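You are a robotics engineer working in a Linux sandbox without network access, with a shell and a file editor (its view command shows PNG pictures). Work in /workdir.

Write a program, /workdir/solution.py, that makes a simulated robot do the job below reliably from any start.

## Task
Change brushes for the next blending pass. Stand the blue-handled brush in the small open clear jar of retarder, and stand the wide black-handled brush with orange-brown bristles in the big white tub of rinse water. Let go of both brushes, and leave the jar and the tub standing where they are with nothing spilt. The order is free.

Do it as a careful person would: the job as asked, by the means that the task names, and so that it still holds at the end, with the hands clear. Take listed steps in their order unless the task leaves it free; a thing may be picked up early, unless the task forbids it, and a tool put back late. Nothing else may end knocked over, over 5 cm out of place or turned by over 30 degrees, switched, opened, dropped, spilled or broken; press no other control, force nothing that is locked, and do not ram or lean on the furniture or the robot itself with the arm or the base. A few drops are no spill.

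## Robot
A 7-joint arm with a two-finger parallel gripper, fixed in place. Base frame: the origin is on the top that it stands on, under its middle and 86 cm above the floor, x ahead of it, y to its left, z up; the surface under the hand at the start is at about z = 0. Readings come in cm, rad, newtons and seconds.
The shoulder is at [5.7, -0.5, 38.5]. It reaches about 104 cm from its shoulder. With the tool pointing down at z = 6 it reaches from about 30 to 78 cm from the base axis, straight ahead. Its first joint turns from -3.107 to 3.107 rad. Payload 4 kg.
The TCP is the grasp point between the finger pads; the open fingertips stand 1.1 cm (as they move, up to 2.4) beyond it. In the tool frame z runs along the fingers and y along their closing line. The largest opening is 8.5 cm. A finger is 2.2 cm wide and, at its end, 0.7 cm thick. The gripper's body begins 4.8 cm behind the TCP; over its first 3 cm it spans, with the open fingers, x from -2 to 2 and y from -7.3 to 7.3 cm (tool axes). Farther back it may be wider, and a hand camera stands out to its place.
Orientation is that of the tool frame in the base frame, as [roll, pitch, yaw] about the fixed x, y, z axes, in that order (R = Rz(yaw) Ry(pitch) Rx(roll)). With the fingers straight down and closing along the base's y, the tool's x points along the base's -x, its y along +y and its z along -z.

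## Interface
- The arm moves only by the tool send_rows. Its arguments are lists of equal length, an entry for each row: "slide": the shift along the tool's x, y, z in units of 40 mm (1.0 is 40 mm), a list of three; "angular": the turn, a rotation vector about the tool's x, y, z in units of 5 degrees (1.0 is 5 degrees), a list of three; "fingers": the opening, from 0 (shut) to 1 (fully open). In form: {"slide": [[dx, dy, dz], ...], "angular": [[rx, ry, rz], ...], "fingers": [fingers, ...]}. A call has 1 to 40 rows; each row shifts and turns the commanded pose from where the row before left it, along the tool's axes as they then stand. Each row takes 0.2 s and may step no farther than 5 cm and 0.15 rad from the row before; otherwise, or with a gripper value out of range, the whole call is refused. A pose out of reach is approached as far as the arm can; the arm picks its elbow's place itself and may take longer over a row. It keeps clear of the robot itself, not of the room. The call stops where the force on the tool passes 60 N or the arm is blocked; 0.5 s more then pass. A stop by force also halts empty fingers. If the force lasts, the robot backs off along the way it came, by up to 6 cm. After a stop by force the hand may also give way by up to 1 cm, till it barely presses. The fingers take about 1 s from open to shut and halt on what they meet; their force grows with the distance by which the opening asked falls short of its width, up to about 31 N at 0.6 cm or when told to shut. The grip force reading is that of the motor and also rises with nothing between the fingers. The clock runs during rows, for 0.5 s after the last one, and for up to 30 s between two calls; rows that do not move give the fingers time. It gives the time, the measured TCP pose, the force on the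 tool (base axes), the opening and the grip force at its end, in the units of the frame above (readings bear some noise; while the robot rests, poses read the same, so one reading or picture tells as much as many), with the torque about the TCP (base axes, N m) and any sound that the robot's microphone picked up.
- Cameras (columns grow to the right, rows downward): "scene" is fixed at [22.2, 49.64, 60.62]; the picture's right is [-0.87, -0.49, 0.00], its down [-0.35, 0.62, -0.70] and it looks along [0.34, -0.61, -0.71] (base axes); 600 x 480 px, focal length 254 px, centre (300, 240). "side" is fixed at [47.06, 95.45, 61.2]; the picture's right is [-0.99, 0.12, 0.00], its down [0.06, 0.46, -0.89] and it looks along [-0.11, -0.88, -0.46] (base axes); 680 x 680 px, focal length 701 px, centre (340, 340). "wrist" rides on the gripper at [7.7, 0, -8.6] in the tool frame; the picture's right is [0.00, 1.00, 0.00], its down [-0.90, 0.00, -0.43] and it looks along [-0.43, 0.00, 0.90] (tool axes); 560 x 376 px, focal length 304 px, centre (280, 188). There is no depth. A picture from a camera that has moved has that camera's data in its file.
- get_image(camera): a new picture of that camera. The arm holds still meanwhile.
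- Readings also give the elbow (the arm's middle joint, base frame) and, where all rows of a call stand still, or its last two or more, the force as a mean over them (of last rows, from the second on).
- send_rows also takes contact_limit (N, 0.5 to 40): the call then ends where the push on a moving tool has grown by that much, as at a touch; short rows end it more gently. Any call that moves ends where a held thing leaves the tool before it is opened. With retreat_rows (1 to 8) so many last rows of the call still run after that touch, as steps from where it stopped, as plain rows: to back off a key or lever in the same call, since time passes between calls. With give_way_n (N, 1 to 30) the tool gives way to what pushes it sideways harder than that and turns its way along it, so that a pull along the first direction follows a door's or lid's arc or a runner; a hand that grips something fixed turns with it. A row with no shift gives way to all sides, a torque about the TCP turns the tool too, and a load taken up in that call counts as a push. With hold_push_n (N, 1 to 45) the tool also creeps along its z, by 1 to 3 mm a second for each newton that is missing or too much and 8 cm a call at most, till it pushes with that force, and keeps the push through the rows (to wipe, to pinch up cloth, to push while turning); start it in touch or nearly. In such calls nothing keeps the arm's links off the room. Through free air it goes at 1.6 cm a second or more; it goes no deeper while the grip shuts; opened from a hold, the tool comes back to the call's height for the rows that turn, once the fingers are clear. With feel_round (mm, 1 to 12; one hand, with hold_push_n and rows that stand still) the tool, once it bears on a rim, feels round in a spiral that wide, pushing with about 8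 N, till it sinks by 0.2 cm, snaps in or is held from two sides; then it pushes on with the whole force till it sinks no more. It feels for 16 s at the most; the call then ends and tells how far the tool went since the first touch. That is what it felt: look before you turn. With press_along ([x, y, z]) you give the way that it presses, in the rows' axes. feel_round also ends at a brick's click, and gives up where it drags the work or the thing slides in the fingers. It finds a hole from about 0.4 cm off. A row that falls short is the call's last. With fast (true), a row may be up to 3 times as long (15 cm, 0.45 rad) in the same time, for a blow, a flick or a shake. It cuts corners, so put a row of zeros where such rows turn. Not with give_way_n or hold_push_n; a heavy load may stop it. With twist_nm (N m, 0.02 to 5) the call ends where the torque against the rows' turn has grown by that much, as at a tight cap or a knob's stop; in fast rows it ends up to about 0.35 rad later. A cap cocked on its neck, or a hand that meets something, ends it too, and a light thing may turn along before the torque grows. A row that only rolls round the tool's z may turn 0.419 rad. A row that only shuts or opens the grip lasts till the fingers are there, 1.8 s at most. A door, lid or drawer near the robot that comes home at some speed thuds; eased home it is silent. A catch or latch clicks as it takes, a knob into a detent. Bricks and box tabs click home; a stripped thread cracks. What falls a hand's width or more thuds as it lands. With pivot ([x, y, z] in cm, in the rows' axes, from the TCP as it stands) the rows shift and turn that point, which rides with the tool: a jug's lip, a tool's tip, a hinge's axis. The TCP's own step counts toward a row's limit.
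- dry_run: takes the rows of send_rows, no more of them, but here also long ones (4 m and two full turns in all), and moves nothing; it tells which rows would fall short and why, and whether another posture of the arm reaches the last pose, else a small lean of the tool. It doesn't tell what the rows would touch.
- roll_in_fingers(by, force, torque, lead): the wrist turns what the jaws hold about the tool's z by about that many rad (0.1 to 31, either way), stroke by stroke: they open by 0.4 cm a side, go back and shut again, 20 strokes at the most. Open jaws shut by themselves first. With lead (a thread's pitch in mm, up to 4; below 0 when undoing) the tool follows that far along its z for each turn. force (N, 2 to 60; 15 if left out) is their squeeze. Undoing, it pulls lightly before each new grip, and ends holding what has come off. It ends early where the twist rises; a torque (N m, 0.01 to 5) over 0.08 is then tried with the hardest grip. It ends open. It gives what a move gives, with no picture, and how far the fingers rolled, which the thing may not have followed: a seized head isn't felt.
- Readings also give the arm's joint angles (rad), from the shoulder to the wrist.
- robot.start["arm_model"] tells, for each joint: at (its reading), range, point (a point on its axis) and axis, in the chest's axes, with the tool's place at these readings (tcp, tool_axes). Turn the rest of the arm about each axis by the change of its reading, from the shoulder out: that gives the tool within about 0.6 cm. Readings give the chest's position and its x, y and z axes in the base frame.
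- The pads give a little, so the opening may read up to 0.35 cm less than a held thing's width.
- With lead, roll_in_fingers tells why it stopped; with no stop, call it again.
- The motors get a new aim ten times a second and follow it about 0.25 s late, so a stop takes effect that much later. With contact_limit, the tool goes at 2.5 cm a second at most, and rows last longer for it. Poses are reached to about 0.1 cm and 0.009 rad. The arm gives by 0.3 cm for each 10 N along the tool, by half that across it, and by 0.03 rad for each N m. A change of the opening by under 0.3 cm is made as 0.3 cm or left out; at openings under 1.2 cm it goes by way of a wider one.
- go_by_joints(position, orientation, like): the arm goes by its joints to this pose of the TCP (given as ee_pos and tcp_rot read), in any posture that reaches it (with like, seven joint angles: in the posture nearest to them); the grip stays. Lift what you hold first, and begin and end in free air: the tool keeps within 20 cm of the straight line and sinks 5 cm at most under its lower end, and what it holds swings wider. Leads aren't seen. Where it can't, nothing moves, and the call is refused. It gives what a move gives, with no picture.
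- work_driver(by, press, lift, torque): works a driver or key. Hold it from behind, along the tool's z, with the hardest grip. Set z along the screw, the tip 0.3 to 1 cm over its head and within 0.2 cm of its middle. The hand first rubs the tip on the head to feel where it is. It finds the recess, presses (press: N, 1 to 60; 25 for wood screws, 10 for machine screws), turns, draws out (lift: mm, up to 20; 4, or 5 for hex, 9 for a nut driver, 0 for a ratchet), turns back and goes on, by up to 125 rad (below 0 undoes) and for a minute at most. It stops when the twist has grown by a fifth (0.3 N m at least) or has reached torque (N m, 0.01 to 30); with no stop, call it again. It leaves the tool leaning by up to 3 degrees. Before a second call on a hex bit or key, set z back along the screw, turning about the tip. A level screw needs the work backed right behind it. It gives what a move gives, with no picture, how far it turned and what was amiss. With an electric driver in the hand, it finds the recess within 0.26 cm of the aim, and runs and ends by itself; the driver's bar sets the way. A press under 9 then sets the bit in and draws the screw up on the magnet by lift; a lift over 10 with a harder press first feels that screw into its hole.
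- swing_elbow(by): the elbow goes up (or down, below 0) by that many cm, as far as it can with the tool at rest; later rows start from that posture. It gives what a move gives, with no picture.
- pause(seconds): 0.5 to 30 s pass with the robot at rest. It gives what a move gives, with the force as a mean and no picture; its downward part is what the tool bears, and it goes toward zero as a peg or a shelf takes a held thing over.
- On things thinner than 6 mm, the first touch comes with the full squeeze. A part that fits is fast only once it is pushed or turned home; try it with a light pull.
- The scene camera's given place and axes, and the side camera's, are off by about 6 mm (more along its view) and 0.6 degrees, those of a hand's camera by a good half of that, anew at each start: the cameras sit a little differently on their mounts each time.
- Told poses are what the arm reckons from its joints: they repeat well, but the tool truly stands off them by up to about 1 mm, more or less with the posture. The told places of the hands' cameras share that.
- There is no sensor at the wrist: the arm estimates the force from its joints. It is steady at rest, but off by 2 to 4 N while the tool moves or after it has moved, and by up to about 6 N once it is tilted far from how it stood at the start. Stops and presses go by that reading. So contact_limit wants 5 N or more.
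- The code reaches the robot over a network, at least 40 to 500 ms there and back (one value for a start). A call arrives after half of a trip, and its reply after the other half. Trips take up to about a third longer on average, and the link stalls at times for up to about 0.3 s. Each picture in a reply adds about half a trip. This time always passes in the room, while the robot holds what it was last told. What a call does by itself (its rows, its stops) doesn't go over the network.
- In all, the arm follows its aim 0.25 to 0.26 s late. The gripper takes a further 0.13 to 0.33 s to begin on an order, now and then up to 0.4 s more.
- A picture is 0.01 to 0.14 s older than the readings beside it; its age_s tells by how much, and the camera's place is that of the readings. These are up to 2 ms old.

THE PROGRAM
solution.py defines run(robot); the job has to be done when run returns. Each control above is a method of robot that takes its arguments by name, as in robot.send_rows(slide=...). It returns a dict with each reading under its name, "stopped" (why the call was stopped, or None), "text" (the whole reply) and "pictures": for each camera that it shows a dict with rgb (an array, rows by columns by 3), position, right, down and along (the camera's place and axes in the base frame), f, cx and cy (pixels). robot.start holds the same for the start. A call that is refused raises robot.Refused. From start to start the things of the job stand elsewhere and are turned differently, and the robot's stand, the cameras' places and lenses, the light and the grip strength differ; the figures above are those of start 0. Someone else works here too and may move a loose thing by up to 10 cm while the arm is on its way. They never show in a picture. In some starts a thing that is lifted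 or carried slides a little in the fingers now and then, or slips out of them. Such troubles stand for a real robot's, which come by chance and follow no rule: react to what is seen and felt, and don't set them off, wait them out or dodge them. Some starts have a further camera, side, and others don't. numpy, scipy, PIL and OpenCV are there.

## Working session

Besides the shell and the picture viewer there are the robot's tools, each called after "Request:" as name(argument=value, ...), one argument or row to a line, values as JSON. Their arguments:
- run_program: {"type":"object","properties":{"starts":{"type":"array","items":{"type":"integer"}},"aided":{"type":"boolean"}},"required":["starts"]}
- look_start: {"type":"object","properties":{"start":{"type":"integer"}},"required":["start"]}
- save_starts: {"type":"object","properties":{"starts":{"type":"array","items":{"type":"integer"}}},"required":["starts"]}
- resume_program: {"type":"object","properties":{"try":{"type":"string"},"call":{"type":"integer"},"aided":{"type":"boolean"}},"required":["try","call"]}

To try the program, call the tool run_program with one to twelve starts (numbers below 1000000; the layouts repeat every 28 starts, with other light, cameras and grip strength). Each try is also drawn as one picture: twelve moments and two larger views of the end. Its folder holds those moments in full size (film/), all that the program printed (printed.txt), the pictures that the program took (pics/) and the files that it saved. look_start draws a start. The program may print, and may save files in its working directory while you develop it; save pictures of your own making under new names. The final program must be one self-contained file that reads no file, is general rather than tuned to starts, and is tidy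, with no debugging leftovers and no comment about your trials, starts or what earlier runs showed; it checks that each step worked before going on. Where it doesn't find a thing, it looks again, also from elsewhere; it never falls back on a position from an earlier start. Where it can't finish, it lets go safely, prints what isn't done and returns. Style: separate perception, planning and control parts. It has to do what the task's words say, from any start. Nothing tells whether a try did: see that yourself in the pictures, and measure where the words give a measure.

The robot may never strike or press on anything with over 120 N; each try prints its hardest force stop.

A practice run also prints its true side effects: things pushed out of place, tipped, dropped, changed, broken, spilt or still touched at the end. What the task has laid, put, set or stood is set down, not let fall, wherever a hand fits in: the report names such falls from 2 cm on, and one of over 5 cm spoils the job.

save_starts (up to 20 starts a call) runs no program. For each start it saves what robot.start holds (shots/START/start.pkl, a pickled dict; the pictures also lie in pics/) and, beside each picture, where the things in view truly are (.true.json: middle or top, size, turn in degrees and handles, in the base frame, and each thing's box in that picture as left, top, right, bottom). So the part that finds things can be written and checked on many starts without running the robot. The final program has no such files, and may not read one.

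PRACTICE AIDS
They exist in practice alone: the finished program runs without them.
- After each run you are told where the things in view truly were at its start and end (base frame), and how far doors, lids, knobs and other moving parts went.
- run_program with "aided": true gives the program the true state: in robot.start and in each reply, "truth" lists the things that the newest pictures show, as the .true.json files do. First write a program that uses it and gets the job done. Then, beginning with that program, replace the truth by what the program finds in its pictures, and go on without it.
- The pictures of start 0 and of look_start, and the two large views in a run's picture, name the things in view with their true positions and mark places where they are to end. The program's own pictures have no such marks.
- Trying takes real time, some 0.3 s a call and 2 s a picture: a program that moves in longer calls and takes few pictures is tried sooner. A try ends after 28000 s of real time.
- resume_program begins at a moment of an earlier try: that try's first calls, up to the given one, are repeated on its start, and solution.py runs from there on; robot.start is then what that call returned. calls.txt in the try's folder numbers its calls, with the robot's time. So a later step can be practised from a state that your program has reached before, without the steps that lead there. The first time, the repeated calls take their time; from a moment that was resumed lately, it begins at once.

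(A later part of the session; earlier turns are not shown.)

Request:
run_program(
  starts=[17,18,20,21,22,23,24,25,26,27,19],
  aided=true,
)

```text
start 17: the program ran to its end; ended at 143 s after 70 calls; force stops 0; side effects: none; picture: runs/009_start17/film.png
truly, at the start (base frame, cm): blue flat brush middle [39.6, 36.1, 0.6], turned 113.0 degrees; drying retarder jar middle [74.9, 60.3, 4.1], turned -70.0 degrees; wide flat brush middle [25.2, 21.2, 0.6], turned -81.0 degrees; rinse water tub middle [73.3, -13.7, 5.9], turned 135.0 degrees; mist bottle button middle [72.3, -0.4, 9.7], slid to -0.0 (shut 0.0, open 0.6); mist bottle pump head middle [72.3, -0.4, 4.7], turned 115.0 degrees; cobalt blue paint tube middle [46.0, 2.3, 1.1], turned -117.0 degrees; cobalt blue tube cap middle [42.7, -3.3, 2.0], turned -117.0 degrees; mist bottle middle [72.3, -0.4, 3.7], turned 115.0 degrees; black canvas label middle [70.8, 10.5, 0.1], its own corners [[78.0, 15.9, 0.8], [61.7, 11.3, 0.0], [63.4, 5.1, 0.0], [79.8, 9.8, 0.9]], 100% lying open; clear plastic wrapper middle [69.4, 20.3, 1.1], its own corners [[76.5, 28.5, 0.0], [59.1, 23.6, 0.3], [62.4, 12.0, 0.0], [79.5, 16.6, 0.0]], 87% lying open; primary yellow paint tube middle [33.8, -8.3, 1.1], turned -123.0 degrees; wide flat brush bristles middle [27.1, 9.9, 0.6], turned to 0.6 degrees (shut 0.0, open 55.0); striped study canvas middle [41.7, -18.4, 0.9], turned -129.0 degrees; primary yellow tube cap middle [29.9, -13.4, 2.0], turned -123.0 degrees; primary red paint tube middle [26.8, -5.5, 1.1], turned -135.0 degrees
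truly, at the end (base frame, cm): blue flat brush middle [77.8, 62.1, 10.9], turned -147.0 degrees; drying retarder jar middle [74.9, 60.3, 4.1], turned -70.0 degrees; wide flat brush middle [76.3, -16.7, 11.6], turned 136.0 degrees; rinse water tub middle [73.3, -13.7, 5.9], turned 135.0 degrees; blue flat brush bristles middle [73.4, 59.2, 1.8], turned to 0.8 degrees (shut 0.0, open 55.0)
truly, parts that move: mist bottle button slides from 0 (shut) to 6 (open) mm: -0 at the start, -0 to -0 on the way, -0 at the end; wide flat brush bristles turns from 0 (shut) to 55 (open) degrees: 0.6 at the start, -13 to 0.6 on the way, 0 at the end; glasses left arm turns from 0 (shut) to 77 (open) degrees: -0 at the start, -0 to -0 on the way, -0 at the end; glasses right arm turns from 0 (shut) to 87 (open) degrees: 0 at the start, 0 to 0 on the way, 0 at the end; blue flat brush bristles turns from 0 (shut) to 55 (open) degrees: 0.4 at the start, -3.2 to 0.9 on the way, 0.8 at the end
 87.4 The wide brush stands in the rinse tub.
142.7 The blue brush stands in the retarder jar.

start 18: the program ran to its end; ended at 208 s after 91 calls; force stops 0; side effects: none; picture: runs/009_start18/film.png
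truly, at the start (base frame, cm): blue flat brush middle [27.2, 34.5, 0.6], turned -38.0 degrees; drying retarder jar middle [40.9, 47.6, 4.1], turned -166.0 degrees; wide flat brush middle [36.9, 12.9, 0.6], turned 38.0 degrees; rinse water tub middle [67.2, -12.9, 5.9], turned -61.0 degrees; blue flat brush bristles middle [35.5, 28.0, 0.4], turned to 0.4 degrees (shut 0.0, open 55.0)
truly, at the end (base frame, cm): blue flat brush middle [44.3, 47.4, 10.9], turned 177.0 degrees; drying retarder jar middle [40.9, 47.6, 4.1], turned -166.0 degrees; wide flat brush middle [69.6, -16.5, 11.6], turned 126.0 degrees; rinse water tub middle [67.2, -12.9, 5.9], turned -61.0 degrees; blue flat brush bristles middle [39.1, 47.6, 1.8], turned to 0.8 degrees (shut 0.0, open 55.0)
truly, parts that move: blue flat brush bristles turns from 0 (shut) to 55 (open) degrees: 0.4 at the start, -18 to 0.8 on the way, 0.8 at the end; mist bottle button slides from 0 (shut) to 6 (open) mm: -0 at the start, -0 to -0 on the way, -0 at the end; glasses left arm turns from 0 (shut) to 77 (open) degrees: -0 at the start, -0 to -0 on the way, -0 at the end; glasses right arm turns from 0 (shut) to 87 (open) degrees: 0 at the start, 0 to 0 on the way, 0 at the end; wide flat brush bristles turns from 0 (shut) to 55 (open) degrees: 0.6 at the start, -20.3 to 0.6 on the way, 0.2 at the end
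139.0 The wide brush stands in the rinse tub.
207.3 The blue brush stands in the retarder jar.

start 20: the program ran to its end; ended at 175 s after 90 calls; force stops 0; side effects: none; picture: runs/009_start20/film.png
truly, at the start (base frame, cm): blue flat brush middle [42.3, 37.3, 0.6], turned 13.0 degrees; drying retarder jar middle [48.9, 52.2, 4.1], turned -9.0 degrees; wide flat brush middle [24.5, 16.7, 0.6], turned 49.0 degrees; rinse water tub middle [73.0, -19.4, 5.9], turned -99.0 degrees; cobalt blue tube cap middle [42.7, -3.3, 2.0], turned -117.0 degrees; cobalt blue paint tube middle [46.0, 2.3, 1.1], turned -117.0 degrees; mist bottle button middle [72.3, -0.4, 9.7], slid to -0.0 (shut 0.0, open 0.6); primary yellow paint tube middle [33.8, -8.3, 1.1], turned -123.0 degrees; mist bottle pump head middle [72.3, -0.4, 4.7], turned 115.0 degrees; striped study canvas middle [41.7, -18.4, 0.9], turned -129.0 degrees; primary yellow tube cap middle [29.9, -13.4, 2.0], turned -123.0 degrees; primary red paint tube middle [26.8, -5.5, 1.1], turned -135.0 degrees; mist bottle middle [72.3, -0.4, 3.7], turned 115.0 degrees; primary red tube cap middle [22.0, -9.7, 2.0], turned -135.0 degrees; black canvas label middle [70.8, 10.5, 0.1], its own corners [[78.0, 15.9, 0.8], [61.7, 11.3, 0.0], [63.4, 5.1, 0.0], [79.8, 9.8, 0.9]], 100% lying open
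truly, at the end (base frame, cm): blue flat brush middle [48.5, 55.6, 10.9], turned -83.0 degrees; drying retarder jar middle [48.9, 52.2, 4.1], turned -9.0 degrees; wide flat brush middle [75.6, -22.7, 11.6], turned 129.0 degrees; rinse water tub middle [73.0, -19.4, 5.9], turned -100.0 degrees; blue flat brush bristles middle [49.2, 50.4, 1.8], turned to 0.8 degrees (shut 0.0, open 55.0)
truly, parts that move: mist bottle button slides from 0 (shut) to 6 (open) mm: -0 at the start, -0 to -0 on the way, -0 at the end; glasses left arm turns from 0 (shut) to 77 (open) degrees: -0 at the start, -0 to -0 on the way, -0 at the end; glasses right arm turns from 0 (shut) to 87 (open) degrees: 0 at the start, 0 to 0 on the way, 0 at the end; blue flat brush bristles turns from 0 (shut) to 55 (open) degrees: 0.4 at the start, -1.8 to 0.8 on the way, 0.8 at the end; wide flat brush bristles turns from 0 (shut) to 55 (open) degrees: 0.6 at the start, -7.1 to 0.6 on the way, -0.1 at the end
120.4 The wide brush stands in the rinse tub.
174.5 The blue brush stands in the retarder jar.

start 21: the program ran to its end; ended at 169 s after 97 calls; force stops 0; side effects: none; picture: runs/009_start21/film.png
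truly, at the start (base frame, cm): blue flat brush middle [48.3, 43.9, 0.6], turned 127.0 degrees; drying retarder jar middle [53.8, 58.8, 4.1], turned 29.0 degrees; wide flat brush middle [27.8, 11.6, 0.6], turned 65.0 degrees; rinse water tub middle [75.2, -19.4, 5.9], turned -163.0 degrees; wide flat brush bristles middle [32.6, 21.9, 0.6], turned to 0.6 degrees (shut 0.0, open 55.0); blue flat brush bristles middle [41.9, 52.3, 0.4], turned to 0.4 degrees (shut 0.0, open 55.0)
truly, at the end (base frame, cm): blue flat brush middle [57.0, 60.0, 10.9], turned -161.0 degrees; drying retarder jar middle [53.8, 58.8, 4.1], turned 29.0 degrees; wide flat brush middle [77.7, -22.9, 11.6], turned 125.0 degrees; rinse water tub middle [75.2, -19.4, 5.9], turned -163.0 degrees; blue flat brush bristles middle [52.0, 58.2, 1.9], turned to 0.7 degrees (shut 0.0, open 55.0)
truly, parts that move: wide flat brush bristles turns from 0 (shut) to 55 (open) degrees: 0.6 at the start, -21.3 to 0.6 on the way, 0 at the end; blue flat brush bristles turns from 0 (shut) to 55 (open) degrees: 0.4 at the start, -10.2 to 0.7 on the way, 0.7 at the end; mist bottle button slides from 0 (shut) to 6 (open) mm: -0 at the start, -0 to -0 on the way, -0 at the end; glasses left arm turns from 0 (shut) to 77 (open) degrees: -0 at the start, -0 to -0 on the way, -0 at the end; glasses right arm turns from 0 (shut) to 87 (open) degrees: 0 at the start, 0 to 0 on the way, 0 at the end
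 36.9 Setback: the wide brush is not where it was seen.
124.2 The wide brush stands in the rinse tub.
168.7 The blue brush stands in the retarder jar.

start 22: the program ran to its end; ended at 170 s after 90 calls; force stops 0; side effects: none; picture: runs/009_start22/film.png
truly, at the start (base frame, cm): blue flat brush middle [27.3, 28.5, 0.6], turned 74.0 degrees; drying retarder jar middle [58.0, 54.2, 4.1], turned -37.0 degrees; wide flat brush middle [40.8, 40.3, 0.6], turned -49.0 degrees; rinse water tub middle [68.3, -12.7, 5.9], turned -145.0 degrees; mist bottle button middle [68.7, 3.1, 9.7], slid to -0.0 (shut 0.0, open 0.6); mist bottle pump head middle [68.7, 3.1, 4.7], turned 115.0 degrees; striped study canvas middle [38.2, -14.8, 0.9], turned -129.0 degrees; cobalt blue tube cap middle [39.2, 0.3, 2.0], turned -117.0 degrees; mist bottle middle [68.7, 3.1, 3.7], turned 115.0 degrees; cobalt blue paint tube middle [42.5, 5.8, 1.1], turned -117.0 degrees; primary yellow paint tube middle [30.3, -4.8, 1.1], turned -123.0 degrees; primary yellow tube cap middle [26.4, -9.9, 2.0], turned -123.0 degrees
truly, at the end (base frame, cm): blue flat brush middle [60.7, 56.3, 10.9], turned -142.0 degrees; drying retarder jar middle [58.0, 54.2, 4.1], turned -37.0 degrees; wide flat brush middle [71.4, -9.8, 11.6], turned -136.0 degrees; rinse water tub middle [68.3, -12.7, 5.9], turned -145.0 degrees; blue flat brush bristles middle [56.7, 53.0, 1.8], turned to 0.7 degrees (shut 0.0, open 55.0); clear plastic wrapper middle [65.9, 23.8, 1.1], its own corners [[72.9, 32.0, 0.0], [55.6, 27.2, 0.3], [58.9, 15.5, 0.0], [76.0, 20.1, 0.0]], 87% lying open
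truly, parts that move: mist bottle button slides from 0 (shut) to 6 (open) mm: -0 at the start, -0 to -0 on the way, -0 at the end; wide flat brush bristles turns from 0 (shut) to 55 (open) degrees: 0.6 at the start, -17 to 0.6 on the way, -0.1 at the end; glasses left arm turns from 0 (shut) to 77 (open) degrees: -0 at the start, -0 to -0 on the way, -0 at the end; glasses right arm turns from 0 (shut) to 87 (open) degrees: 0 at the start, 0 to 0 on the way, 0 at the end; blue flat brush bristles turns from 0 (shut) to 55 (open) degrees: 0.4 at the start, -2.5 to 0.7 on the way, 0.7 at the end
 91.2 The wide brush stands in the rinse tub.
169.8 The blue brush stands in the retarder jar.

start 23: the program ran to its end; ended at 128 s after 72 calls; force stops 0; side effects: none; picture: runs/009_start23/film.png
truly, at the start (base frame, cm): blue flat brush middle [47.9, 49.2, 0.6], turned 58.0 degrees; drying retarder jar middle [64.1, 64.4, 4.1], turned -147.0 degrees; wide flat brush middle [33.5, 13.8, 0.6], turned 160.0 degrees; rinse water tub middle [76.3, -17.6, 5.9], turned -133.0 degrees; cobalt blue tube cap middle [42.7, -3.3, 2.0], turned -117.0 degrees; cobalt blue paint tube middle [46.0, 2.3, 1.1], turned -117.0 degrees; mist bottle button middle [72.3, -0.4, 9.7], slid to -0.0 (shut 0.0, open 0.6); mist bottle pump head middle [72.3, -0.4, 4.7], turned 115.0 degrees; primary yellow paint tube middle [33.8, -8.3, 1.1], turned -123.0 degrees
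truly, at the end (base frame, cm): blue flat brush middle [66.5, 66.9, 10.9], turned -134.0 degrees; drying retarder jar middle [64.1, 64.4, 4.1], turned -147.0 degrees; wide flat brush middle [79.3, -20.7, 11.7], turned 131.0 degrees; rinse water tub middle [76.3, -17.6, 5.9], turned -133.0 degrees; blue flat brush bristles middle [62.9, 63.1, 1.8], turned to 0.7 degrees (shut 0.0, open 55.0)
truly, parts that move: mist bottle button slides from 0 (shut) to 6 (open) mm: -0 at the start, -0 to -0 on the way, -0 at the end; glasses left arm turns from 0 (shut) to 77 (open) degrees: -0 at the start, -0 to -0 on the way, -0 at the end; glasses right arm turns from 0 (shut) to 87 (open) degrees: 0 at the start, 0 to 0 on the way, 0 at the end; blue flat brush bristles turns from 0 (shut) to 55 (open) degrees: 0.4 at the start, -5.5 to 0.7 on the way, 0.7 at the end; wide flat brush bristles turns from 0 (shut) to 55 (open) degrees: 0.6 at the start, -23 to 0.6 on the way, -0 at the end
 76.0 The wide brush stands in the rinse tub.
128.0 The blue brush stands in the retarder jar.

start 24: the program ran to its end; ended at 215 s after 111 calls; force stops 0; side effects: none; picture: runs/009_start24/film.png
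truly, at the start (base frame, cm): blue flat brush middle [47.9, 35.4, 0.6], turned -77.0 degrees; drying retarder jar middle [61.3, 44.6, 4.1], turned 82.0 degrees; wide flat brush middle [36.1, 17.6, 0.6], turned 88.0 degrees; rinse water tub middle [71.3, -15.3, 5.9], turned -129.0 degrees; cobalt blue paint tube middle [46.0, 2.3, 1.1], turned -117.0 degrees; blue flat brush bristles middle [50.3, 25.1, 0.4], turned to 0.4 degrees (shut 0.0, open 55.0); cobalt blue tube cap middle [42.7, -3.3, 2.0], turned -117.0 degrees; wide flat brush bristles middle [36.5, 29.0, 0.6], turned to 0.6 degrees (shut 0.0, open 55.0); mist bottle button middle [72.3, -0.4, 9.7], slid to -0.0 (shut 0.0, open 0.6); mist bottle pump head middle [72.3, -0.4, 4.7], turned 115.0 degrees; primary yellow paint tube middle [33.8, -8.3, 1.1], turned -123.0 degrees; clear plastic wrapper middle [69.4, 20.3, 1.1], its own corners [[76.5, 28.5, 0.0], [59.1, 23.7, 0.3], [62.4, 12.0, 0.0], [79.5, 16.6, 0.0]], 87% lying open; primary red paint tube middle [26.8, -5.5, 1.1], turned -135.0 degrees
truly, at the end (base frame, cm): blue flat brush middle [61.9, 48.0, 10.9], turned -102.0 degrees; drying retarder jar middle [61.3, 44.6, 4.1], turned 81.0 degrees; wide flat brush middle [75.4, -16.1, 11.6], turned 170.0 degrees; rinse water tub middle [71.3, -15.2, 5.9], turned -129.0 degrees; blue flat brush bristles middle [60.8, 42.8, 1.8], turned to 0.8 degrees (shut 0.0, open 55.0)
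truly, parts that move: blue flat brush bristles turns from 0 (shut) to 55 (open) degrees: 0.4 at the start, -20.5 to 0.8 on the way, 0.8 at the end; wide flat brush bristles turns from 0 (shut) to 55 (open) degrees: 0.6 at the start, -13.6 to 0.6 on the way, 0.1 at the end; mist bottle button slides from 0 (shut) to 6 (open) mm: -0 at the start, -0 to -0 on the way, -0 at the end; glasses left arm turns from 0 (shut) to 77 (open) degrees: -0 at the start, -0 to -0 on the way, -0 at the end; glasses right arm turns from 0 (shut) to 87 (open) degrees: 0 at the start, 0 to 0 on the way, 0 at the end
 87.9 The wide brush stands in the rinse tub.
100.7 Setback: the blue brush is not where it was seen.
134.7 The blue brush slipped out.
160.3 The blue brush slipped out.
214.4 The blue brush stands in the retarder jar.

start 25: the program ran to its end; ended at 241 s after 133 calls; force stops 0; side effects: none; picture: runs/009_start25/film.png
truly, at the start (base frame, cm): blue flat brush middle [58.2, 56.1, 0.6], turned -106.0 degrees; drying retarder jar middle [50.0, 42.8, 4.1], turned 30.0 degrees; wide flat brush middle [34.7, 15.7, 0.6], turned -137.0 degrees; rinse water tub middle [73.5, -24.6, 5.9], turned -142.0 degrees
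truly, at the end (base frame, cm): blue flat brush middle [50.0, 46.2, 10.9], turned -90.0 degrees; drying retarder jar middle [50.0, 42.8, 4.1], turned 30.0 degrees; wide flat brush middle [76.4, -27.7, 11.6], turned 134.0 degrees; rinse water tub middle [73.5, -24.6, 5.9], turned -142.0 degrees; blue flat brush bristles middle [50.0, 40.9, 1.8], turned to 0.8 degrees (shut 0.0, open 55.0)
truly, parts that move: mist bottle button slides from 0 (shut) to 6 (open) mm: -0 at the start, -0 to -0 on the way, -0 at the end; glasses left arm turns from 0 (shut) to 77 (open) degrees: -0 at the start, -0 to -0 on the way, -0 at the end; glasses right arm turns from 0 (shut) to 87 (open) degrees: 0 at the start, 0 to 0 on the way, 0 at the end; blue flat brush bristles turns from 0 (shut) to 55 (open) degrees: 0.4 at the start, -17.3 to 0.8 on the way, 0.8 at the end; wide flat brush bristles turns from 0 (shut) to 55 (open) degrees: 0.6 at the start, -25.4 to 0.6 on the way, 0.1 at the end
 54.5 The wide brush slipped out.
103.6 The wide brush stands in the rinse tub.
137.1 The blue brush slipped out.
240.7 The blue brush stands in the retarder jar.

start 26: the program ran to its end; ended at 236 s after 110 calls; force stops 0; side effects: none; picture: runs/009_start26/film.png
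truly, at the start (base frame, cm): blue flat brush middle [54.3, 46.4, 0.6], turned 147.0 degrees; drying retarder jar middle [43.1, 38.7, 4.1], turned -175.0 degrees; wide flat brush middle [39.0, 17.9, 0.6], turned 18.0 degrees; rinse water tub middle [75.9, -16.7, 5.9], turned -78.0 degrees; wide flat brush bristles middle [49.8, 21.6, 0.6], turned to 0.6 degrees (shut 0.0, open 55.0)
truly, at the end (base frame, cm): blue flat brush middle [41.2, 41.5, 10.9], turned -53.0 degrees; drying retarder jar middle [43.1, 38.7, 4.1], turned -175.0 degrees; wide flat brush middle [79.4, -19.1, 11.6], turned 144.0 degrees; rinse water tub middle [75.9, -16.7, 5.9], turned -78.0 degrees; blue flat brush bristles middle [44.4, 37.4, 1.8], turned to 0.8 degrees (shut 0.0, open 55.0)
truly, parts that move: wide flat brush bristles turns from 0 (shut) to 55 (open) degrees: 0.6 at the start, -17.9 to 0.6 on the way, 0.2 at the end; mist bottle button slides from 0 (shut) to 6 (open) mm: -0 at the start, -0 to -0 on the way, -0 at the end; glasses left arm turns from 0 (shut) to 77 (open) degrees: -0 at the start, -0 to -0 on the way, -0 at the end; glasses right arm turns from 0 (shut) to 87 (open) degrees: 0 at the start, 0 to 0 on the way, 0 at the end; blue flat brush bristles turns from 0 (shut) to 55 (open) degrees: 0.4 at the start, -14.4 to 0.8 on the way, 0.8 at the end
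131.6 The wide brush stands in the rinse tub.
235.5 The blue brush stands in the retarder jar.

start 27: the program ran to its end; ended at 184 s after 105 calls; force stops 0; side effects: none; picture: runs/009_start27/film.png
truly, at the start (base frame, cm): blue flat brush middle [17.1, -20.0, 0.6], turned -91.0 degrees; drying retarder jar middle [8.1, 32.6, 4.1], turned 148.0 degrees; wide flat brush middle [-1.2, -39.3, 0.6], turned 36.0 degrees; rinse water tub middle [65.8, -26.2, 5.9], turned 3.0 degrees; cobalt blue paint tube middle [31.0, -35.9, 1.1], turned -72.0 degrees; cobalt blue tube cap middle [32.5, -42.1, 2.0], turned -72.0 degrees; mist bottle button middle [51.4, -19.2, 9.7], slid to -0.0 (shut 0.0, open 0.6); mist bottle pump head middle [51.4, -19.2, 4.7], turned 160.0 degrees; blue flat brush bristles middle [17.0, -30.5, 0.4], turned to 0.4 degrees (shut 0.0, open 55.0); primary yellow paint tube middle [29.8, -52.0, 1.1], turned -78.0 degrees
truly, at the end (base frame, cm): blue flat brush middle [4.7, 32.2, 10.9], turned 8.0 degrees; drying retarder jar middle [8.1, 32.6, 4.1], turned 148.0 degrees; wide flat brush middle [67.4, -30.2, 11.6], turned 109.0 degrees; rinse water tub middle [65.8, -26.2, 5.9], turned 3.0 degrees; blue flat brush bristles middle [9.9, 33.0, 1.8], turned to 0.8 degrees (shut 0.0, open 55.0)
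truly, parts that move: mist bottle button slides from 0 (shut) to 6 (open) mm: -0 at the start, -0 to -0 on the way, -0 at the end; blue flat brush bristles turns from 0 (shut) to 55 (open) degrees: 0.4 at the start, -9.2 to 0.8 on the way, 0.8 at the end; glasses left arm turns from 0 (shut) to 77 (open) degrees: -0 at the start, -0 to -0 on the way, -0 at the end; glasses right arm turns from 0 (shut) to 87 (open) degrees: 0 at the start, 0 to 0 on the way, 0 at the end; wide flat brush bristles turns from 0 (shut) to 55 (open) degrees: 0.6 at the start, -11.9 to 0.6 on the way, -0.1 at the end
103.4 The wide brush stands in the rinse tub.
184.3 The blue brush stands in the retarder jar.

start 19: the program ran to its end; ended at 252 s after 130 calls; force stops 0; side effects: none; picture: runs/009_start19/film.png
truly, at the start (base frame, cm): blue flat brush middle [54.3, -0.8, 0.6], turned -58.0 degrees; drying retarder jar middle [87.0, -14.0, 4.1], turned -56.0 degrees; wide flat brush middle [37.5, -7.4, 0.6], turned -116.0 degrees; rinse water tub middle [32.2, -68.5, 5.9], turned 179.0 degrees; mist bottle button middle [40.8, -51.4, 9.7], slid to -0.0 (shut 0.0, open 0.6); mist bottle pump head middle [40.8, -51.4, 4.7], turned 70.0 degrees; cobalt blue paint tube middle [24.1, -31.0, 1.1], turned -162.0 degrees; cobalt blue tube cap middle [17.9, -32.5, 2.0], turned -162.0 degrees; mist bottle middle [40.8, -51.4, 3.7], turned 70.0 degrees; wide flat brush bristles middle [32.5, -17.7, 0.6], turned to 0.6 degrees (shut 0.0, open 55.0); primary yellow paint tube middle [8.0, -29.8, 1.1], turned -168.0 degrees; striped study canvas middle [6.5, -42.5, 0.9], turned -174.0 degrees
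truly, at the end (base frame, cm): blue flat brush middle [90.4, -13.9, 10.9], turned 179.0 degrees; drying retarder jar middle [87.0, -14.0, 4.1], turned -56.0 degrees; wide flat brush middle [32.3, -72.8, 11.6], turned 95.0 degrees; rinse water tub middle [32.2, -68.5, 5.9], turned 179.0 degrees; blue flat brush bristles middle [85.1, -13.9, 1.8], turned to 0.8 degrees (shut 0.0, open 55.0)
truly, parts that move: mist bottle button slides from 0 (shut) to 6 (open) mm: -0 at the start, -0 to -0 on the way, -0 at the end; wide flat brush bristles turns from 0 (shut) to 55 (open) degrees: 0.6 at the start, -20.1 to 0.6 on the way, -0.1 at the end; blue flat brush bristles turns from 0 (shut) to 55 (open) degrees: 0.4 at the start, -18.7 to 0.8 on the way, 0.8 at the end; glasses left arm turns from 0 (shut) to 77 (open) degrees: -0 at the start, -0 to -0 on the way, -0 at the end; glasses right arm turns from 0 (shut) to 87 (open) degrees: 0 at the start, 0 to 0 on the way, 0 at the end
 61.1 Setback: the wide brush is not where it was seen.
 87.1 The wide brush slipped out.
110.9 The wide brush slipped out.
136.1 The wide brush slipped out.
190.9 The wide brush stands in the rinse tub.
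251.6 The blue brush stands in the retarder jar.
```

```bash
cd /workdir && for s in 17 18 20 21 22 24; do echo == $s; grep -v " search " runs/009_start$s/notes.txt | cut -c1-150; echo; done
```

```text
== 17
 24.7   #5 inspect rinse tub 1.03 [73.28, -13.64, 0.0] err [-0.02, 0.06, 0.0] 0.0
 28.8   #6 inspect retarder jar 0.86 [75.1, 60.88, 0.0] err [0.2, 0.58, 0.0] 0.0
 40.0   #7 aim_at_brush wide brush 1.14 [25.0, 20.54, 0.6] err [0.62, -0.3, 0.0] -0.2
 42.7   #8 aim_at_brush wide brush 1.11 [24.97, 20.67, 0.6] err [0.49, -0.31, 0.0] -0.3
 47.9   feel pick True 0.44 [-0.1, 5.2, 2.3]
 50.9   #9 pick held 0.72 slip [0.0, 0.0, 0.0] tip err [-0.55, 0.41, 0.0]
 61.7   #10 aim_bristles held 1.06 slip [0.1, -0.01, -0.0] tip err [-0.62, 0.28, -0.09]
 61.7   #10 aim_bristles rinse tub 0.83 [72.99, -13.19, 0.0] err [-0.31, 0.51, 0.0] 0.0
 66.3   #11 aim_bristles held 0.97 slip [0.1, -0.01, -0.01] tip err [-0.62, 0.24, -0.13]
 76.2   feel stand False 0.05 [-0.4, 1.6, 1.9]
 76.2   #12 stand rinse tub 0.57 [73.42, -13.39, 0.0] err [0.12, 0.31, 0.0] 0.0
 87.4   #13 seen_standing rinse tub 1.09 [73.77, -13.49, 0.0] err [0.47, 0.21, 0.0] 0.0
 87.4   standing 0.70
 87.4 The wide brush stands in the rinse tub.
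 92.5   #14 aim_at_brush blue brush 1.13 [39.83, 36.58, 0.6] err [0.35, -0.4, 0.0] 0.2
 95.9   #15 aim_at_brush blue brush 1.03 [39.94, 36.45, 0.6] err [0.19, -0.45, 0.0] 0.0
100.8   feel pick True 0.43 [-1.3, 0.9, 5.2]
103.9   #16 pick held 0.68 slip [0.0, 0.0, 0.0] tip err [-0.22, 0.48, -0.0]
114.9   #17 aim_bristles held 0.84 slip [0.03, -0.01, -0.0] tip err [-0.26, 0.29, -0.37]
114.9   #17 aim_bristles retarder jar 0.78 [74.94, 60.83, 0.0] err [0.04, 0.53, 0.0] 0.0
119.3   #18 aim_bristles held 0.95 slip [0.0, -0.0, -0.01] tip err [-0.22, 0.26, -0.27]
128.0   feel stand False 0.07 [1.7, 0.1, 5.5]
128.0   #19 stand retarder jar 0.50 [73.97, 59.8, 0.0] err [-0.93, -0.5, 0.0] 0.0
142.7   #20 seen_standing retarder jar 0.70 [75.6, 60.41, 0.0] err [0.7, 0.11, 0.0] 0.0
142.7   standing 0.70
142.7 The blue brush stands in the retarder jar.

== 18
 26.8   #5 inspect rinse tub 0.99 [67.14, -13.2, 0.0] err [-0.06, -0.3, 0.0] 0.0
 31.9   #6 inspect retarder jar 1.21 [40.94, 47.92, 0.0] err [0.04, 0.32, 0.0] 0.0
 38.0   #7 aim_at_brush wide brush 1.01 [37.05, 12.82, 0.6] err [0.07, -0.15, 0.0] 0.3
 41.5   #8 aim_at_brush wide brush 0.79 [37.03, 12.83, 0.6] err [0.06, -0.14, 0.0] 0.3
 47.9   feel pick True 0.42 [0.3, 1.4, 1.1]
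 51.6   #9 pick held 0.72 slip [0.0, 0.0, 0.0] tip err [-0.05, 0.13, -0.0]
 59.5   #10 lay_down held 0.70 slip [0.55, 0.05, -0.01] tip err [-0.12, 0.01, -0.12]
 67.6   feel set_down True 0.38 [0.2, 1.6, 3.4]
 81.7   #11 aim_at_brush wide brush 1.17 [47.19, 25.69, 0.6] err [0.33, -0.29, 0.0] 0.2
 85.1   #12 aim_at_brush wide brush 0.97 [47.16, 25.65, 0.6] err [0.3, -0.25, 0.0] 0.0
 91.4   feel pick True 0.43 [-2.4, -0.1, 0.0]
 95.1   #13 pick held 0.77 slip [0.0, 0.0, 0.0] tip err [-0.29, 0.19, 0.0]
108.1   #14 aim_bristles held 1.22 slip [-0.05, -0.01, 0.01] tip err [-0.2, 0.19, -0.16]
108.1   #14 aim_bristles rinse tub 0.85 [67.25, -12.82, 0.0] err [0.05, 0.08, 0.0] 0.0
113.5   #15 aim_bristles held 1.17 slip [0.53, 0.01, -0.01] tip err [-0.27, -0.02, -0.09]
126.0   feel stand False 0.08 [1.4, -0.6, 4.4]
126.0   #16 stand rinse tub 0.48 [67.46, -12.82, 0.0] err [0.26, 0.08, 0.0] 0.0
139.0   #17 seen_standing rinse tub 1.01 [67.44, -12.85, 0.0] err [0.24, 0.05, 0.0] 0.0
139.0   standing 0.70
139.0 The wide brush stands in the rinse tub.
150.8   #18 aim_at_brush blue brush 1.16 [27.08, 34.42, 0.6] err [-0.04, -0.14, 0.0] -0.1
154.2   #19 aim_at_brush blue brush 1.04 [27.03, 34.41, 0.6] err [-0.08, -0.18, 0.0] -0.3
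160.1   feel pick True 0.43 [0.5, -1.2, 2.8]
164.1   #20 pick held 0.68 slip [0.0, 0.0, 0.0] tip err [0.1, 0.28, -0.0]
169.6    REFUSED go_by_joints it found no way there; nothing moved
179.9   #21 aim_bristles held 0.99 slip [0.14, 0.02, -0.03] tip err [0.0, 0.2, -0.14]
179.9   #21 aim_bristles retarder jar 0.77 [41.75, 48.04, 0.0] err [0.85, 0.44, 0.0] 0.0
185.5   #22 aim_bristles held 1.02 slip [0.15, 0.02, -0.03] tip err [0.0, 0.19, -0.11]
195.0   feel stand False -0.03 [-0.7, -0.5, 3.1]
195.0   #23 stand retarder jar 0.55 [41.42, 47.71, 0.0] err [0.52, 0.11, 0.0] 0.0
207.3   #24 seen_standing retarder jar 0.87 [41.1, 47.52, 0.0] err [0.2, -0.08, 0.0] 0.0
207.3   standing 0.70
207.3 The blue brush stands in the retarder jar.

== 20
 25.7   #5 inspect rinse tub 1.24 [72.68, -19.03, 0.0] err [-0.32, 0.37, 0.0] 0.0
 30.3   #6 inspect retarder jar 1.08 [49.04, 52.45, 0.0] err [0.14, 0.25, 0.0] 0.0
 34.9   #7 aim_at_brush wide brush 0.89 [24.85, 17.2, 0.6] err [0.61, 0.06, 0.0] -0.3
 37.8   #8 aim_at_brush wide brush 0.77 [24.88, 17.07, 0.6] err [0.53, -0.05, 0.0] -0.3
 43.0   feel pick True 0.39 [0.6, 0.0, 1.4]
 46.0   #9 pick held 0.64 slip [0.0, 0.0, 0.0] tip err [0.37, 0.04, -0.0]
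 52.8   #10 lay_down held 0.75 slip [0.0, -0.01, 0.02] tip err [0.48, 0.06, -0.15]
 59.5   feel set_down True 0.45 [-0.7, 0.4, -0.2]
 73.8   #11 aim_at_brush wide brush 1.09 [52.14, 22.95, 0.6] err [0.35, 0.16, 0.0] 0.7
 76.8   #12 aim_at_brush wide brush 0.84 [52.26, 22.82, 0.6] err [0.22, 0.05, 0.0] 0.5
 81.8   feel pick True 0.43 [0.9, 0.6, 0.5]
 84.9   #13 pick held 0.72 slip [0.0, 0.0, 0.0] tip err [-0.68, 0.17, 0.0]
 95.5   #14 aim_bristles held 1.10 slip [-0.03, -0.01, 0.01] tip err [-0.65, -0.0, -0.01]
 95.5   #14 aim_bristles rinse tub 0.85 [72.36, -19.28, 0.0] err [-0.64, 0.12, 0.0] 0.0
100.3   #15 aim_bristles held 1.01 slip [-0.04, -0.01, 0.01] tip err [-0.72, -0.06, 0.03]
110.0   feel stand False 0.13 [2.2, -1.7, -0.7]
110.0   #16 stand rinse tub 0.55 [73.09, -19.57, 0.0] err [0.09, -0.17, 0.0] 0.0
120.4   #17 seen_standing rinse tub 0.99 [72.99, -19.15, 0.0] err [-0.01, 0.25, 0.0] 0.0
120.4   standing 0.70
120.4 The wide brush stands in the rinse tub.
129.0   #18 aim_at_brush blue brush 1.01 [42.64, 37.54, 0.6] err [0.39, 0.16, 0.0] 0.0
131.6   #19 aim_at_brush blue brush 0.90 [42.47, 37.41, 0.6] err [0.19, 0.07, 0.0] 0.3
136.6   feel pick True 0.48 [0.7, -1.4, -0.5]
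139.7   #20 pick held 0.65 slip [0.0, 0.0, 0.0] tip err [-0.5, -0.37, 0.0]
143.8    REFUSED go_by_joints it found no way there; nothing moved
151.7   #21 aim_bristles held 0.96 slip [-0.03, 0.0, 0.0] tip err [-0.37, -0.52, -0.32]
151.7   #21 aim_bristles retarder jar 0.73 [49.65, 52.65, 0.0] err [0.75, 0.45, 0.0] 0.0
156.0   #22 aim_bristles held 0.94 slip [-0.13, -0.02, -0.01] tip err [-0.32, -0.58, -0.48]
164.1   feel stand False 0.09 [0.2, 0.7, -0.4]
164.1   #23 stand retarder jar 0.47 [49.25, 52.56, 0.0] err [0.35, 0.36, 0.0] 0.0
174.5   #24 seen_standing retarder jar 0.88 [49.39, 52.81, 0.0] err [0.49, 0.61, 0.0] 0.0
174.5   standing 0.70
174.5 The blue brush stands in the retarder jar.

== 21
 21.1   #5 inspect rinse tub 1.14 [75.37, -19.55, 0.0] err [0.17, -0.15, 0.0] 0.0
 25.2   #6 inspect retarder jar 1.14 [54.0, 58.97, 0.0] err [0.2, 0.17, 0.0] 0.0
 29.8   #7 aim_at_brush wide brush 1.19 [27.84, 11.46, 0.6] err [-0.11, -0.1, 0.0] -0.3
 32.4    TRUTH moved wide flat brush [27.8, 11.6, 0.6] [28.6, 16.8, 0.6] 65.0 59.0
 32.4    TRUTH moved wide flat brush [28.6, 16.8, 0.6] [28.8, 17.7, 0.6] 59.0 58.0
 32.4   #8 aim_at_brush wide brush 0.63 [28.58, 17.03, 0.6] err [-0.68, -0.17, 0.0] 0.9
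 34.1    TRUTH moved wide flat brush [28.8, 17.7, 0.6] [29.3, 20.5, 0.6] 58.0 56.0
 36.9 Setback: the wide brush is not where it was seen.
 41.8   #9 inspect wide brush 1.16 [29.29, 20.48, 0.6] err [-0.02, 0.0, 0.0] -0.6
 47.2   #10 aim_at_brush wide brush 1.13 [29.47, 20.38, 0.6] err [-0.01, -0.21, 0.0] -0.3
 49.8   #11 aim_at_brush wide brush 0.88 [29.33, 20.33, 0.6] err [-0.13, -0.12, 0.0] -0.2
 54.5   feel pick True 0.40 [-1.5, 2.0, 2.8]
 57.4   #12 pick held 0.70 slip [0.0, 0.0, 0.0] tip err [0.1, 0.03, 0.0]
 64.7   #13 lay_down held 0.81 slip [0.07, -0.01, 0.05] tip err [0.03, -0.0, -0.06]
 71.2   feel set_down True 0.45 [-2.4, 2.6, 3.7]
 82.1   #14 aim_at_brush wide brush 1.21 [51.77, 22.99, 0.6] err [0.05, -0.11, 0.0] -0.1
 84.5   #15 aim_at_brush wide brush 1.06 [51.71, 23.04, 0.6] err [0.12, -0.08, 0.0] -0.2
 88.9   feel pick False 0.40 [-0.7, -1.3, 7.2]
 91.5   #16 pick held 0.80 slip [0.0, 0.0, 0.0] tip err [-0.2, 0.18, -0.0]
100.3   #17 aim_bristles held 1.29 slip [0.05, -0.01, 0.0] tip err [-0.21, 0.2, -0.13]
100.3   #17 aim_bristles rinse tub 0.83 [75.23, -19.41, 0.0] err [0.03, -0.01, 0.0] 0.0
104.4   #18 aim_bristles held 1.29 slip [0.04, -0.0, 0.0] tip err [-0.21, 0.12, -0.1]
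113.7   feel stand False -0.00 [-4.7, 2.5, 5.1]
113.7   #19 stand rinse tub 0.43 [75.31, -19.39, 0.0] err [0.11, 0.01, 0.0] 0.0
124.2   #20 seen_standing rinse tub 1.08 [75.32, -19.54, 0.0] err [0.12, -0.14, 0.0] 0.0
124.2   standing 0.70
124.2 The wide brush stands in the rinse tub.
127.8   #21 aim_at_brush blue brush 1.18 [48.49, 43.93, 0.6] err [-0.09, -0.16, 0.0] 0.0
130.2   #22 aim_at_brush blue brush 1.06 [48.35, 43.94, 0.6] err [0.0, -0.07, 0.0] 0.2
134.6   feel pick False 0.42 [1.3, -2.5, 6.9]
137.5   #23 pick held 0.78 slip [0.0, 0.0, 0.0] tip err [0.02, 0.17, 0.0]
146.8   #24 aim_bristles held 1.14 slip [-0.0, 0.0, 0.0] tip err [-0.04, 0.07, -0.18]
146.8   #24 aim_bristles retarder jar 0.80 [54.37, 59.47, 0.0] err [0.57, 0.67, 0.0] 0.0
150.6   #25 aim_bristles held 1.14 slip [-0.01, 0.02, 0.01] tip err [-0.02, 0.16, -0.05]
158.0   feel stand False 0.06 [-0.5, -0.6, 3.0]
158.0   #26 stand retarder jar 0.52 [53.09, 58.62, 0.0] err [-0.71, -0.18, 0.0] 0.0
168.7   #27 seen_standing retarder jar 0.87 [53.8, 58.77, 0.0] err [0.0, -0.03, 0.0] 0.0
168.7   standing 0.70
168.7 The blue brush stands in the retarder jar.

== 22
 31.4   #5 inspect rinse tub 1.04 [68.69, -12.6, 0.0] err [0.39, 0.1, 0.0] 0.0
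 36.3   #6 inspect retarder jar 1.12 [58.05, 54.67, 0.0] err [0.05, 0.47, 0.0] 0.0
 48.5   #7 aim_at_brush wide brush 1.23 [40.9, 39.74, 0.6] err [0.49, -0.29, 0.0] -1.0
 50.8   #8 aim_at_brush wide brush 1.14 [40.91, 39.77, 0.6] err [0.47, -0.26, 0.0] -0.9
 55.3   feel pick True 0.40 [1.2, 0.7, 3.7]
 58.2   #9 pick held 0.77 slip [0.0, 0.0, 0.0] tip err [-0.37, 0.46, 0.0]
 68.8   #10 aim_bristles held 1.11 slip [-0.02, -0.0, 0.0] tip err [-0.29, 0.41, -0.05]
 68.8   #10 aim_bristles rinse tub 0.63 [67.68, -12.82, 0.0] err [-0.62, -0.12, 0.0] 0.0
 73.0   #11 aim_bristles held 1.10 slip [-0.01, -0.01, -0.0] tip err [-0.33, 0.45, -0.12]
 82.0   feel stand False 0.11 [1.6, -1.9, 4.1]
 82.0   #12 stand rinse tub 0.25 [68.03, -12.65, 0.0] err [-0.27, 0.05, 0.0] 0.0
 91.2   #13 seen_standing rinse tub 0.96 [68.11, -12.82, 0.0] err [-0.19, -0.12, 0.0] 0.0
 91.2   standing 0.70
 91.2 The wide brush stands in the rinse tub.
 96.2   #14 aim_at_brush blue brush 1.10 [27.7, 29.39, 2.39] err [0.97, -0.14, 1.79] 0.2
 98.4   #15 aim_at_brush blue brush 0.96 [27.34, 28.04, 0.6] err [-0.43, -0.16, 0.0] -0.6
 99.7   #16 aim_at_brush blue brush 0.84 [27.38, 28.11, 0.6] err [-0.35, -0.18, 0.0] -0.5
104.4   feel pick True 0.38 [-0.6, 1.0, 4.4]
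107.1   #17 pick held 0.64 slip [0.0, 0.0, 0.0] tip err [-0.58, 0.01, 0.0]
113.9   #18 lay_down held 1.02 slip [-0.02, 0.0, 0.05] tip err [-0.64, 0.11, -0.24]
120.0   feel set_down True 0.42 [-0.4, 1.1, 3.1]
130.7   #19 aim_at_brush blue brush 1.17 [47.73, 30.43, 0.6] err [0.27, -0.2, 0.0] -0.9
132.8   #20 aim_at_brush blue brush 1.04 [47.82, 30.29, 0.6] err [0.1, -0.2, 0.0] -0.8
137.1   feel pick True 0.41 [2.0, -2.3, 3.3]
139.6   #21 pick held 0.74 slip [0.0, 0.0, 0.0] tip err [-0.02, 0.31, -0.0]
148.0   #22 aim_bristles held 1.16 slip [0.09, -0.0, 0.01] tip err [-0.19, 0.35, -0.22]
148.0   #22 aim_bristles retarder jar 0.74 [58.26, 54.56, 0.0] err [0.26, 0.36, 0.0] 0.0
151.8   #23 aim_bristles held 1.06 slip [0.13, 0.0, 0.01] tip err [-0.17, 0.43, -0.28]
159.2   feel stand False 0.12 [2.7, -0.2, 3.5]
159.2   #24 stand retarder jar 0.54 [57.28, 54.02, 0.0] err [-0.72, -0.18, 0.0] 0.0
169.8   #25 seen_standing retarder jar 0.85 [58.3, 54.72, 0.0] err [0.3, 0.52, 0.0] 0.0
169.8   standing 0.70
169.8 The blue brush stands in the retarder jar.

== 24
 23.4   #5 inspect rinse tub 1.03 [71.65, -14.98, 0.0] err [0.35, 0.32, 0.0] 0.0
 27.8   #6 inspect retarder jar 1.14 [61.66, 45.15, 0.0] err [0.36, 0.55, 0.0] 0.0
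 37.9   #7 aim_at_brush wide brush 1.12 [36.32, 18.16, 0.6] err [0.56, -0.2, 0.0] -0.6
 40.8   #8 aim_at_brush wide brush 0.98 [36.24, 18.14, 0.6] err [0.54, -0.12, 0.0] -0.7
 46.2   feel pick True 0.40 [-1.2, 2.6, 4.2]
 49.2   #9 pick held 0.78 slip [0.0, 0.0, 0.0] tip err [-0.51, 0.39, -0.0]
 59.0   #10 aim_bristles held 1.24 slip [0.02, -0.01, -0.0] tip err [-0.44, 0.26, -0.11]
 59.0   #10 aim_bristles rinse tub 0.72 [70.92, -14.83, 0.0] err [-0.38, 0.47, 0.0] 0.0
 63.8   #11 aim_bristles held 1.14 slip [0.56, -0.0, -0.1] tip err [-0.52, -0.05, -0.18]
 74.7   feel stand False 0.07 [-1.2, -0.6, 5.9]
 74.7   #12 stand rinse tub 0.49 [71.23, -15.13, 0.0] err [-0.07, 0.17, 0.0] 0.0
 87.9   #13 seen_standing rinse tub 1.01 [71.11, -15.43, 0.0] err [-0.19, -0.23, 0.0] 0.0
 87.9   standing 0.70
 87.9 The wide brush stands in the rinse tub.
 92.4   #14 aim_at_brush blue brush 1.15 [47.85, 35.08, 0.6] err [0.3, -0.12, 0.0] -1.1
 95.3    TRUTH moved blue flat brush [47.8, 35.3, 0.6] [42.6, 31.4, 0.6] -77.0 -49.0
 95.3   #15 aim_at_brush blue brush 0.83 [42.46, 31.27, 0.6] err [0.01, -0.19, 0.0] -0.0
100.7 Setback: the blue brush is not where it was seen.
103.1   #16 inspect blue brush 1.16 [42.23, 31.27, 0.6] err [-0.14, -0.37, 0.0] 0.2
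115.9   #17 aim_at_brush blue brush 1.15 [42.77, 31.13, 0.6] err [0.31, -0.05, 0.0] -0.2
118.7   #18 aim_at_brush blue brush 1.06 [42.74, 31.32, 0.6] err [0.16, 0.06, 0.0] -0.3
123.9   feel pick True 0.43 [-0.3, -1.4, 5.3]
127.0   #19 pick held 0.71 slip [0.0, 0.0, 0.0] tip err [-0.05, 0.02, 0.0]
129.2    STOP send_rows stopped in row 3: the held thing left the tool; the commanded pose is  [] [42.34, 31.82, 5.65]
134.7 The blue brush slipped out.
137.1   #20 inspect blue brush 1.15 [42.65, 31.27, 0.6] err [0.42, -0.17, 0.0] -0.5
140.3   #21 aim_at_brush blue brush 1.18 [42.58, 31.45, 0.6] err [0.24, -0.11, 0.0] -0.8
143.2   #22 aim_at_brush blue brush 1.03 [42.61, 31.58, 0.6] err [0.16, 0.01, 0.0] -0.7
148.5   feel pick True 0.41 [0.2, -1.5, 5.7]
151.7   #23 pick held 0.70 slip [0.0, 0.0, 0.0] tip err [-0.11, -0.17, 0.0]
155.5    STOP send_rows stopped in row 4: the held thing left the tool; the commanded pose is  [] [42.19, 31.99, 12.17]
160.3 The blue brush slipped out.
163.0   #24 inspect blue brush 1.11 [41.93, 32.23, 0.6] err [0.16, -0.23, 0.0] -0.5
166.6   #25 aim_at_brush blue brush 1.15 [42.14, 32.27, 0.6] err [0.27, -0.04, 0.0] -0.6
169.6   #26 aim_at_brush blue brush 1.03 [42.15, 32.37, 0.6] err [0.2, 0.03, 0.0] -0.5
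174.8   feel pick True 0.42 [-0.9, 0.1, 5.6]
178.0   #27 pick held 0.74 slip [0.0, 0.0, 0.0] tip err [-0.1, 0.07, -0.0]
188.2   #28 aim_bristles held 0.99 slip [0.23, 0.02, -0.03] tip err [-0.2, 0.0, -0.2]
188.2   #28 aim_bristles retarder jar 0.82 [61.02, 43.54, 0.0] err [-0.28, -1.06, 0.0] 0.0
192.8   #29 aim_bristles held 1.06 slip [0.8, 0.02, -0.04] tip err [-0.18, -0.04, -0.14]
202.4   feel stand False -0.09 [-0.8, 1.3, 4.8]
202.4   #30 stand retarder jar 0.59 [61.18, 43.86, 0.0] err [-0.12, -0.74, 0.0] 0.0
214.4   #31 seen_standing retarder jar 0.90 [61.88, 44.34, 0.0] err [0.58, -0.26, 0.0] 0.0
214.4   standing 0.70
214.4 The blue brush stands in the retarder jar.
```

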